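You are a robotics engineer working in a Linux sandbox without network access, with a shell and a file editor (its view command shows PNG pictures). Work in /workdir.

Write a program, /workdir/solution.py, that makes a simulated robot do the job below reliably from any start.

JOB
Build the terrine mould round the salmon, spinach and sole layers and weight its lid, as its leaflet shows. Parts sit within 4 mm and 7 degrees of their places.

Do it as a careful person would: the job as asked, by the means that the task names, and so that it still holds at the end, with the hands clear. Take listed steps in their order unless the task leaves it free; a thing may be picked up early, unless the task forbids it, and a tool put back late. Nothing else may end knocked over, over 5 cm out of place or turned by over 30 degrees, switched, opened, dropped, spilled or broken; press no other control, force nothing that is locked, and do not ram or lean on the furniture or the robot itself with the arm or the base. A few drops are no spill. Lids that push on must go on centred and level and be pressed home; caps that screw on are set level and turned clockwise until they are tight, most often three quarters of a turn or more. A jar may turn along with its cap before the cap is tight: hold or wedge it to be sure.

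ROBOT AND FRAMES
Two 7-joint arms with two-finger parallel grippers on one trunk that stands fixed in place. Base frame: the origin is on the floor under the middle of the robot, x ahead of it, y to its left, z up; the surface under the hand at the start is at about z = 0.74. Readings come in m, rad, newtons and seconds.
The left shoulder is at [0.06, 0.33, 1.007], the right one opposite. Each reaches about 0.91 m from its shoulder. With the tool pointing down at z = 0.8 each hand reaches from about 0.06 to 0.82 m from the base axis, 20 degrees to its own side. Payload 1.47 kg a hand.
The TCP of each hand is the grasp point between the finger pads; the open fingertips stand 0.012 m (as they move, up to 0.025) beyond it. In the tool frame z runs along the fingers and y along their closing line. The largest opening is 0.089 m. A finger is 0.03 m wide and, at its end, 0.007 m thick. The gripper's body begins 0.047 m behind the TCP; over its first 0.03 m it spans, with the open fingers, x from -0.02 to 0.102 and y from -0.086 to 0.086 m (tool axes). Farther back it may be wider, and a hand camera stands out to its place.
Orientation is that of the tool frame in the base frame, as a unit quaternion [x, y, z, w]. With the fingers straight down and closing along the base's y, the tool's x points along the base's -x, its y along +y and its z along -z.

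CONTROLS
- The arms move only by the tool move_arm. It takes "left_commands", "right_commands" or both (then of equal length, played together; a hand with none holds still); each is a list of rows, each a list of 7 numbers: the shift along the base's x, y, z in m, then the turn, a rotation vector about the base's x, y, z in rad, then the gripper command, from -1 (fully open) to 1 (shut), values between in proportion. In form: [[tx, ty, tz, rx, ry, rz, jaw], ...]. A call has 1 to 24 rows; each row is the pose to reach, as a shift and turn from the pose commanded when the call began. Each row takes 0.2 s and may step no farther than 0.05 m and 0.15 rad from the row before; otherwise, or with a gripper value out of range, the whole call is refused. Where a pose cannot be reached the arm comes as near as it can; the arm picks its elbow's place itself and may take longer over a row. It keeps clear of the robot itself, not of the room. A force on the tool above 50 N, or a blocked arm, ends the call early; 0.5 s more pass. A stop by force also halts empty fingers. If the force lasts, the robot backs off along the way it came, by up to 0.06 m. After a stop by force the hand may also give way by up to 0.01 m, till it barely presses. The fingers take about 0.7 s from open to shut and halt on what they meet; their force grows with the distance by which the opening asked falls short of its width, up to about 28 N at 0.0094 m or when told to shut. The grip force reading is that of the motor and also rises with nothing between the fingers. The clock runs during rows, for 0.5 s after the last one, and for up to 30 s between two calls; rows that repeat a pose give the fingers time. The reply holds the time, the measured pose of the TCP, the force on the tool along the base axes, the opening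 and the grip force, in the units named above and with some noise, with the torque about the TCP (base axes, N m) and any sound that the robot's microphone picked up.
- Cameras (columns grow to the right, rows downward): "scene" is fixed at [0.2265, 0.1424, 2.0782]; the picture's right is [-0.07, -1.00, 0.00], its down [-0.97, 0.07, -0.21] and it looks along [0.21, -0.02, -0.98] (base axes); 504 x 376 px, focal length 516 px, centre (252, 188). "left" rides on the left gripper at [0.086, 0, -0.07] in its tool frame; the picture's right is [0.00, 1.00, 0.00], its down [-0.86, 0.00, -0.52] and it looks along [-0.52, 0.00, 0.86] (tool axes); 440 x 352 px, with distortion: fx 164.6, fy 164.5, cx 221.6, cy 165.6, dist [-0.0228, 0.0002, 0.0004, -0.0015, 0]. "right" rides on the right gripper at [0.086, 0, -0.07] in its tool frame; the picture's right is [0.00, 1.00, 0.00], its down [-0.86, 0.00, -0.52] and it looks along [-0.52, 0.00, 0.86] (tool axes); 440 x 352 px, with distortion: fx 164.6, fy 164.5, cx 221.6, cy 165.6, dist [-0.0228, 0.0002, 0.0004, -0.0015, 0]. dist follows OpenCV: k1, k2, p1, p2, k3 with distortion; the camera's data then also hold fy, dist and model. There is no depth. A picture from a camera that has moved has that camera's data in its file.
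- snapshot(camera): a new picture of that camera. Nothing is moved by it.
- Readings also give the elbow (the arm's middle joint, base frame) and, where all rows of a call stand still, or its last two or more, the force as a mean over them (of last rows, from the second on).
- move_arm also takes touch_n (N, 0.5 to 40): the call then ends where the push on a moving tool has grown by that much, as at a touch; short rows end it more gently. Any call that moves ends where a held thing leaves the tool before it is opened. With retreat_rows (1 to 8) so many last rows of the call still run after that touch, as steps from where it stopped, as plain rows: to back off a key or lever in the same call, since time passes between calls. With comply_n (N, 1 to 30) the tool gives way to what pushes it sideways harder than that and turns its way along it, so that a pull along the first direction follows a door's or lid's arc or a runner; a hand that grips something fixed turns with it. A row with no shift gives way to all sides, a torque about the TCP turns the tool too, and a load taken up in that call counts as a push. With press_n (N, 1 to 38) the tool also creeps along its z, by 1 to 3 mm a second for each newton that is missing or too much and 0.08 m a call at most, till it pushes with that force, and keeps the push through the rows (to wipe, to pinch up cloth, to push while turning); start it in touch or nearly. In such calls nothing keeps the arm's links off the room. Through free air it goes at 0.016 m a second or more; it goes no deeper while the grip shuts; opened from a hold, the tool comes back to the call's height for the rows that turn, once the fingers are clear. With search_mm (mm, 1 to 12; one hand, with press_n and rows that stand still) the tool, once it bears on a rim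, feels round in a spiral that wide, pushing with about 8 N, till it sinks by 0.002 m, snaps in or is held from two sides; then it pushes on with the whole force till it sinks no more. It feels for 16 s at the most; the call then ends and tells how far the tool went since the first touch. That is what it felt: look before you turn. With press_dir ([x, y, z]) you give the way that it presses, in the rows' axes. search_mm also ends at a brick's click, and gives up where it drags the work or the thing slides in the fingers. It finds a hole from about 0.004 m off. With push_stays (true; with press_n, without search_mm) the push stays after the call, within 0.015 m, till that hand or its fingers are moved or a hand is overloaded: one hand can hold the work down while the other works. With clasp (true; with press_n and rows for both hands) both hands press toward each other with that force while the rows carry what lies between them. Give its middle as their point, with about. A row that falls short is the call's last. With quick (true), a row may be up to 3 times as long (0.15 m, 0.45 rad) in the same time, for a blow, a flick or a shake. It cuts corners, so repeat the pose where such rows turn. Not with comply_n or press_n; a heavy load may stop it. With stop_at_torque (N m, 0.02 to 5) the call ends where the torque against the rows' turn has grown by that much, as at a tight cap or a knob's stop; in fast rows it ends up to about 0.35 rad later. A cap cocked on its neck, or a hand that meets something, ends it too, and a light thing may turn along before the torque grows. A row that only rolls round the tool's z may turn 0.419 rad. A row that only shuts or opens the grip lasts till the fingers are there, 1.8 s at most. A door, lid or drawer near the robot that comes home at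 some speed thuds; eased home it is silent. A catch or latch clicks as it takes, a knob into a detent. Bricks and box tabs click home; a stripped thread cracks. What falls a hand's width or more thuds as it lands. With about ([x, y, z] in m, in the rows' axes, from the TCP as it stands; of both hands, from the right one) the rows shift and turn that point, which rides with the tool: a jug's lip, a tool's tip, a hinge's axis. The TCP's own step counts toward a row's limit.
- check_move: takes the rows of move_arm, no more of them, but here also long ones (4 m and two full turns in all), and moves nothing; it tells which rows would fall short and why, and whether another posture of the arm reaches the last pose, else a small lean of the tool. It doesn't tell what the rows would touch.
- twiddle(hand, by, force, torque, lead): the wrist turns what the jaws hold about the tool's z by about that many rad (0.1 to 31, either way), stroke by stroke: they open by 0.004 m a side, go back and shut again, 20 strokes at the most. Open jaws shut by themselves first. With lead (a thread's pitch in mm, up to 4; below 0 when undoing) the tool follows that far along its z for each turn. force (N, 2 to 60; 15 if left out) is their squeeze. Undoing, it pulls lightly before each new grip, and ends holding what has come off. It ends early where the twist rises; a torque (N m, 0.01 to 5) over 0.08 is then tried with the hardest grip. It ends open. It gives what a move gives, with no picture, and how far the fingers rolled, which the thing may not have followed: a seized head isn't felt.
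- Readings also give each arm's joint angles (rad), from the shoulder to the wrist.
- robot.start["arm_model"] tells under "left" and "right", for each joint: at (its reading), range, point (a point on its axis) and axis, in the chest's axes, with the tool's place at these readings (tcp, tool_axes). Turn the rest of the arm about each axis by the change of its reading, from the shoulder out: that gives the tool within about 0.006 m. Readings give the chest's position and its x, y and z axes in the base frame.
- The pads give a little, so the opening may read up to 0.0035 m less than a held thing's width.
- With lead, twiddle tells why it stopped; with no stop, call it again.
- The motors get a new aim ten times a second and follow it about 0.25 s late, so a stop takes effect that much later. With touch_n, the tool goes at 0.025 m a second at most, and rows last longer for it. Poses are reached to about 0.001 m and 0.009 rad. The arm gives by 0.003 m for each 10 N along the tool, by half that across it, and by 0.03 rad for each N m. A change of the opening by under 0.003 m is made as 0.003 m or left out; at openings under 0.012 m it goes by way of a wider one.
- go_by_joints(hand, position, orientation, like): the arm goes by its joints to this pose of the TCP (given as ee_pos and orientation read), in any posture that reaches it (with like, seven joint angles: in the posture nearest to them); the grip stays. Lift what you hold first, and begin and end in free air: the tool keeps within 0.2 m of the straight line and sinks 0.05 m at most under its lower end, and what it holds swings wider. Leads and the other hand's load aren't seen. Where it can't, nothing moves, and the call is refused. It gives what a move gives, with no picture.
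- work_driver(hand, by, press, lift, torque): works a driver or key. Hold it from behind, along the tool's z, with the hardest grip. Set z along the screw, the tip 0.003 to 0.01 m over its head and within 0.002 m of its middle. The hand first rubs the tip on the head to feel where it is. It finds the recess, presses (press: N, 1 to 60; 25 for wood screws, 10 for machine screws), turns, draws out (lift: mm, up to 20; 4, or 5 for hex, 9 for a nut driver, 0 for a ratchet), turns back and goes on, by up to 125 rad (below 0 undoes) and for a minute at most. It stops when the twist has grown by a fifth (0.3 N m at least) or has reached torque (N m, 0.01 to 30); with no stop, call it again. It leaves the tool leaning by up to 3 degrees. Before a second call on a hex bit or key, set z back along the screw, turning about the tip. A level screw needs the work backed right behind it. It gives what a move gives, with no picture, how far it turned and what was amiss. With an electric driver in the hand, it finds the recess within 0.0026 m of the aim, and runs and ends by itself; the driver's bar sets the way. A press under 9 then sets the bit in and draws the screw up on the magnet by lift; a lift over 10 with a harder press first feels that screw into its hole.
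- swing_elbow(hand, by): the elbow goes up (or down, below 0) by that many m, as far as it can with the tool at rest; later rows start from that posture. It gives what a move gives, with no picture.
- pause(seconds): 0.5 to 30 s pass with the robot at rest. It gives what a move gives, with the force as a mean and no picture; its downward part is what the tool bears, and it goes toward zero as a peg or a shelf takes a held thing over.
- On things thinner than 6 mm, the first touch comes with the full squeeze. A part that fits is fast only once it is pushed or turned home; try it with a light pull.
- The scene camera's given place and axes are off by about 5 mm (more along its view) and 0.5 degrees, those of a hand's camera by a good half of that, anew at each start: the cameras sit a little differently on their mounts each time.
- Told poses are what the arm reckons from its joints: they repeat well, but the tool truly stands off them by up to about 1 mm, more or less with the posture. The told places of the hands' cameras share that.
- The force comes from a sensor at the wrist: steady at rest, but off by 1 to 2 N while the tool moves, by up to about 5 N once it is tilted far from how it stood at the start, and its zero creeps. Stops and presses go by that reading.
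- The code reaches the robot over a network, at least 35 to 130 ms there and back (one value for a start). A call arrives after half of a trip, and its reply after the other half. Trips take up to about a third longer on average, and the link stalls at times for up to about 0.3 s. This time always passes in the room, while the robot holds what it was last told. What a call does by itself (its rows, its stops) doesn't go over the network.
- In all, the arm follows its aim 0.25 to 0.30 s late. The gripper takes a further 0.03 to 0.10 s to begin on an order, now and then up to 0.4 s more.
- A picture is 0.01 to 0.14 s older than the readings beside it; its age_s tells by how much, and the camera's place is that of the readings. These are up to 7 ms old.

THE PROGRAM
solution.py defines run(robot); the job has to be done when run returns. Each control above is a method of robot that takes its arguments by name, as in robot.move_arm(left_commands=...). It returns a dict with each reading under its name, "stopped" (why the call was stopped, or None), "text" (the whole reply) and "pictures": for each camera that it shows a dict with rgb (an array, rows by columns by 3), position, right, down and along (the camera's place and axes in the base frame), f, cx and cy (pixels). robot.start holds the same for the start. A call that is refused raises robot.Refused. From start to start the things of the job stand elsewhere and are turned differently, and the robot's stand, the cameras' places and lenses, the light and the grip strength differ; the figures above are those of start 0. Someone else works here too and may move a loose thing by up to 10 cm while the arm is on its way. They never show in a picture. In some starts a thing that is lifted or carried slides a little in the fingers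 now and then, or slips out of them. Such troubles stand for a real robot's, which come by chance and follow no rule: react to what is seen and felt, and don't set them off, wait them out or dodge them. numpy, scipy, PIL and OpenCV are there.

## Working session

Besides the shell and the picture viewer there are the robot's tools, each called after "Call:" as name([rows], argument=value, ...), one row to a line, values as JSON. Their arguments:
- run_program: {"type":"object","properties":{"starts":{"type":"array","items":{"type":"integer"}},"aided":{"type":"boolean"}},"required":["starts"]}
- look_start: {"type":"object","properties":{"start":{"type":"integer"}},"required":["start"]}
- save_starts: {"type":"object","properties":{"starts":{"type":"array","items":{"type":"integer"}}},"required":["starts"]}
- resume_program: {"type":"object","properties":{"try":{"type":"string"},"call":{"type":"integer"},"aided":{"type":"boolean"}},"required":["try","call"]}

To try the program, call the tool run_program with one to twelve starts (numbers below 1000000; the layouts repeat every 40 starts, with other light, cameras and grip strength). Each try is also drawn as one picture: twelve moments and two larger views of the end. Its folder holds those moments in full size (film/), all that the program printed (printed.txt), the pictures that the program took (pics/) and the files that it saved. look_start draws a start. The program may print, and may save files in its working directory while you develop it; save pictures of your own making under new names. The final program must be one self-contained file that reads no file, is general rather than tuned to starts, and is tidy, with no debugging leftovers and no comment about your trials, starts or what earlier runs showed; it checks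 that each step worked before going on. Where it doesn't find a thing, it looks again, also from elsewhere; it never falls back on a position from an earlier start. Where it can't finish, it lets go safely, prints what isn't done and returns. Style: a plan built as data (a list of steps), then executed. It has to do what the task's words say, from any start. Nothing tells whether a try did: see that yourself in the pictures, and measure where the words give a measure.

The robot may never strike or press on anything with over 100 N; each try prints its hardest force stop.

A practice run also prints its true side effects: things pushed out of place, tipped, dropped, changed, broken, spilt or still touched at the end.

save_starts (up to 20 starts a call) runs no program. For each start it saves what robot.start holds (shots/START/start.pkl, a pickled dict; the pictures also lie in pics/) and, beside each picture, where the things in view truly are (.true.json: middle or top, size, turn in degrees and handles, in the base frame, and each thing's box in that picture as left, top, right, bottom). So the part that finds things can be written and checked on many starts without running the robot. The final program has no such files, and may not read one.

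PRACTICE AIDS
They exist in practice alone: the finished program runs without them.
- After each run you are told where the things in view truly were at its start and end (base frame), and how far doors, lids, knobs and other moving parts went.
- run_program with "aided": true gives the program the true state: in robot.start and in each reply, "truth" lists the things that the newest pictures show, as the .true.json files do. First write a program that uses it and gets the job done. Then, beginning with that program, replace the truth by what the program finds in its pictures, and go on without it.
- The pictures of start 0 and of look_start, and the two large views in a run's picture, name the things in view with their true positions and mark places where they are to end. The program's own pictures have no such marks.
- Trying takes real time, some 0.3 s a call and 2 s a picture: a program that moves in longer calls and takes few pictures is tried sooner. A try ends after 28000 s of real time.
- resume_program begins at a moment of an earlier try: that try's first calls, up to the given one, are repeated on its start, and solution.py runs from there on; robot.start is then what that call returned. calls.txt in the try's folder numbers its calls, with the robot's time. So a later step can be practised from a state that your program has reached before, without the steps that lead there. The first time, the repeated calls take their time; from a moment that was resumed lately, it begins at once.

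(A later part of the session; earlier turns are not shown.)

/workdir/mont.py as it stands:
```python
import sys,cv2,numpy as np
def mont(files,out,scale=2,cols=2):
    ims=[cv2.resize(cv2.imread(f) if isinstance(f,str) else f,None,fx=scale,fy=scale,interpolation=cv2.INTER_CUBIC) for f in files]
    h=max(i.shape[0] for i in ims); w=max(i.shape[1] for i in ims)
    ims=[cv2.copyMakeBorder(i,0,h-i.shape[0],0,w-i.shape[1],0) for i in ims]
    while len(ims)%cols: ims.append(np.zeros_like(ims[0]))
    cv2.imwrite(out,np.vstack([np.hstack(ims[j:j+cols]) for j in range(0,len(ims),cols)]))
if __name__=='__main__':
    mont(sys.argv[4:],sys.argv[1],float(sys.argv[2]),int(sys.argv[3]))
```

```bash
cd /workdir; sed -n '2,200p' runs/005_start6/printed.txt | cut -c1-330 | awk 'NR<22 || NR>98'; python3 - <<'E'
import pickle,cv2
from mont import mont
S=pickle.load(open('runs/005_start6/shots.pkl','rb'))
ims=[s[2]['rgb'][:300,:,::-1].copy() for s in S]
print(len(ims))
for k in range(0,len(ims),6): mont(ims[k:k+6],f'v/e{k//6}.png',1.8,2)
E
```

```text
left go [0.35 0.45 1.  ] err [-0.5  0.3 -0.1] [0.    0.002 0.002] None t 2.4 w 0.0888 0.1 [0.3, -0.4, 0.2] [0.616, -0.836, -0.756, 2.421, -0.539, 1.424, -3.0] ["left joints allow a turn about the tool's z of"]
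right go [ 0.35 -0.35  1.  ] err [-0.6 -0.1 -0.5] [0. 0. 0.] None t 4.2 w 0.0888 0.1 [0.1, 0.1, -0.1] [1.049, -1.025, -0.77, 2.466, -0.637, 1.55, -2.543] ["right joints allow a turn about the tool's z of"]
right go [ 0.636 -0.01   0.87 ] err [0.4 0.5 0.9] [0. 0. 0.] None t 7.5 w 0.0888 0.0 [0.0, 0.0, -0.1] [3.061, -1.054, -2.044, 1.178, -0.906, 1.395, -2.232] ["right joints allow a turn about the tool's z of"]
right go [ 0.636 -0.01   0.86 ] err [-0.4  0.  -0.3] [0. 0. 0.] None t 8.5 w 0.0888 0.1 [-0.1, -0.1, 0.0] [3.053, -1.065, -2.047, 1.201, -0.916, 1.372, -2.224] ["right joints allow a turn about the tool's z of"]
right go [ 0.636 -0.01   0.86 ] err [-0.1  0.1 -0.2] [0. 0. 0.] None t 9.5 w 0.0888 0.1 [0.0, 0.2, -0.1] [3.054, -1.065, -2.047, 1.199, -0.916, 1.372, -2.224] ["right joints allow a turn about the tool's z of"]
right go [ 0.6359 -0.0099  0.87  ] err [ 0.8 -0.4  0.2] [0. 0. 0.] None t 10.6 w 0.0888 0.1 [0.1, 0.1, -0.1] [3.058, -1.056, -2.039, 1.182, -0.909, 1.395, -2.231] ["right joints allow a turn about the tool's z of"]
right go [ 0.626 -0.01   0.87 ] err [ 0.1 -0.1  0.2] [ 0.    -0.002  0.   ] None t 11.6 w 0.0888 0.0 [0.1, 0.0, 0.1] [3.026, -1.035, -2.025, 1.246, -0.909, 1.374, -2.203] ["right joints allow a turn about the tool's z of"]
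right go [ 0.626 -0.01   0.8  ] err [-0.7  0.5 -0.5] [-0.002  0.     0.   ] None t 12.8 w 0.0888 0.0 [0.0, 0.0, 0.1] [3.021, -1.129, -2.07, 1.304, -0.986, 1.262, -2.164] ["right joints allow a turn about the tool's z of"]
right go [ 0.626 -0.01   0.8  ] err [ 0.1 -0.4  0.9] [0. 0. 0.] None t 13.8 w 0.0888 0.1 [0.1, 0.1, 0.1] [3.019, -1.127, -2.068, 1.302, -0.984, 1.264, -2.168] ["right joints allow a turn about the tool's z of"]
right go [ 0.6261 -0.0104  0.87  ] err [ 0.5  0.1 -0.5] [ 0.    -0.002  0.   ] None t 15.1 w 0.0888 0.1 [0.0, 0.1, -0.2] [3.028, -1.037, -2.026, 1.246, -0.908, 1.374, -2.204] ["right joints allow a turn about the tool's z of"]
right go [0.616 0.06  0.87 ] err [  5.1 -37.   -0.4] [ 0.002  0.    -0.004] None t 16.3 w 0.0888 0.0 [0.1, 0.1, 0.1] [3.06, -1.323, -1.62, 1.129, -1.325, 1.63, -2.089] ['right hand out of reach, approached as far as the arm can', "right joints allow a turn about the tool's z of"]
right go [0.616 0.06  0.785] err [  5.4 -34.9  78.8] [ 0.002  0.    -0.004] None t 17.1 w 0.0888 0.0 [0.1, 0.0, 0.0] [3.067, -1.33, -1.628, 1.124, -1.328, 1.623, -2.089] ['right hand out of reach, approached as far as the arm can', "right joints allow a turn about the tool's z of"]
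right go [0.616 0.06  0.785] err [  5.5 -33.8  73.4] [ 0.008  0.    -0.012] None t 17.9 w 0.0888 0.1 [-0.1, 0.3, 0.0] [3.061, -1.339, -1.63, 1.134, -1.332, 1.609, -2.077] ['right hand out of reach, approached as far as the arm can', "right joints allow a turn about the tool's z of"]
right go [0.6215 0.0262 0.87  ] err [ 0.3 -1.1 -3.5] [0. 0. 0.] None t 18.8 w 0.0888 0.1 [0.0, 0.2, 0.0] [3.061, -1.328, -1.625, 1.126, -1.323, 1.62, -2.082] ['right hand out of reach, approached as far as the arm can', "right joints allow a turn about the tool's z of"]
right go [ 0.616 -0.08   0.87 ] err [-0.7 -0.1  1.1] [ 0.    -0.004  0.   ] None t 20.2 w 0.0888 0.1 [0.0, 0.3, 0.3] [2.705, -1.312, -1.552, 1.468, -1.318, 1.613, -2.101] ["right joints allow a turn about the tool's z of"]
right go [ 0.616 -0.08   0.785] err [ 0.4  0.4 -0.6] [-0.002 -0.002  0.   ] None t 21.6 w 0.0888 0.0 [-0.1, 0.0, 0.0] [2.7, -1.41, -1.67, 1.517, -1.407, 1.482, -2.08] ["right joints allow a turn about the tool's z of"]
right go [ 0.616 -0.08   0.785] err [ 0.2 -0.4  0.2] [0.    0.008 0.   ] None t 22.6 w 0.0888 0.0 [-0.1, 0.1, 0.0] [2.702, -1.41, -1.669, 1.51, -1.4, 1.489, -2.087] ["right joints allow a turn about the tool's z of"]
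right go [ 0.6162 -0.0804  0.87  ] err [-0.2  0.2 -0.3] [0. 0. 0.] None t 24.1 w 0.0888 0.1 [0.1, 0.1, -0.1] [2.712, -1.312, -1.557, 1.456, -1.311, 1.618, -2.108] ["right joints allow a turn about the tool's z of"]
right go [ 0.58  -0.036  0.87 ] err [-0.3 -0.3  0.4] [-0.0042 -0.0014  0.0028] None t 27.3 w 0.0888 0.1 [0.1, 0.2, 0.0] [2.761, -1.199, -1.649, 1.534, -1.201, 1.515, -0.447] ["right joints allow a turn about the tool's z of"]
right go [ 0.58  -0.036  0.8  ] err [ 0.2  0.5 -0.1] [ 0.0028  0.     -0.0071] None t 28.5 w 0.0888 0.1 [0.0, 0.1, 0.0] [2.759, -1.299, -1.726, 1.58, -1.297, 1.417, -0.41] ["right joints allow a turn about the tool's z of"]
right go [ 0.58  -0.036  0.8  ] err [-0.1 -0.2 -0.4] [0.0028 0.     0.0028] None t 29.5 w 0.0888 0.1 [0.0, 0.0, 0.2] [2.756, -1.299, -1.726, 1.583, -1.297, 1.415, -0.419] ["right joints allow a turn about the tool's z of"]
left go [0.58  0.016 0.81 ] err [-0.5 -0.5  0. ] [-0.0028  0.     -0.0028] None t 138.2 w 0.0888 0.1 [0.3, -0.1, -0.1] [0.665, 0.641, -0.148, 1.616, 0.113, 0.894, -1.1] ["left joints allow a turn about the tool's z of"]
left go [0.58  0.016 0.81 ] err [-0.6  0.4  0.1] [-0.0014 -0.0014 -0.0028] None t 139.2 w 0.0888 0.0 [0.4, 0.0, 0.1] [0.663, 0.639, -0.148, 1.62, 0.113, 0.89, -1.101] ["left joints allow a turn about the tool's z of"]
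left go [0.5794 0.0164 0.87  ] err [ 0.5  0.3 -0.2] [0. 0. 0.] None t 140.5 w 0.0888 0.1 [0.4, 0.2, 0.1] [0.661, 0.555, -0.148, 1.569, 0.091, 1.021, -1.087] ["left joints allow a turn about the tool's z of"]
left go [ 0.616 -0.01   0.87 ] err [0.1 0.3 0.2] [-0.002  0.     0.006] None t 143.7 w 0.0888 0.1 [0.4, 0.1, -0.2] [0.461, 0.723, 0.129, 1.292, -0.093, 1.131, -2.541] ["left joints allow a turn about the tool's z of"]
left go [ 0.616 -0.01   0.81 ] err [-0.5 -0.6 -0.4] [ 0.006 -0.004 -0.004] None t 144.9 w 0.0888 0.0 [0.3, 0.1, -0.2] [0.487, 0.794, 0.094, 1.349, -0.086, 1.004, -2.546] ["left joints allow a turn about the tool's z of"]
left go [ 0.616 -0.01   0.81 ] err [0.3 0.2 0.1] [-0.004  0.006 -0.004] None t 145.9 w 0.0888 0.0 [0.7, 0.1, -0.1] [0.476, 0.798, 0.099, 1.34, -0.077, 1.011, -2.557] ["left joints allow a turn about the tool's z of"]
{'stopped': None, 'text': 'left hand would fall short: row 1 (row 1: the arm is stretched; short by 0.29 m and 0.0 rad; no clear posture reaches the last pose from here)', 'left hand would fall short': 'row 1 (row 1: the arm is stretched; short by 0.29 m and 0.0 rad; no clear posture reaches the last pose from here)', 'truth': [
{'stopped': None, 'text': 'left hand would fall short: row 2 (row 2: joint 7 at its end (1 is at the shoulder); short by 0.0 m and 1.03 rad; another posture of the arm reaches the last pose)', 'left hand would fall short': 'row 2 (row 2: joint 7 at its end (1 is at the shoulder); short by 0.0 m and 1.03 rad; another posture of t
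28
```

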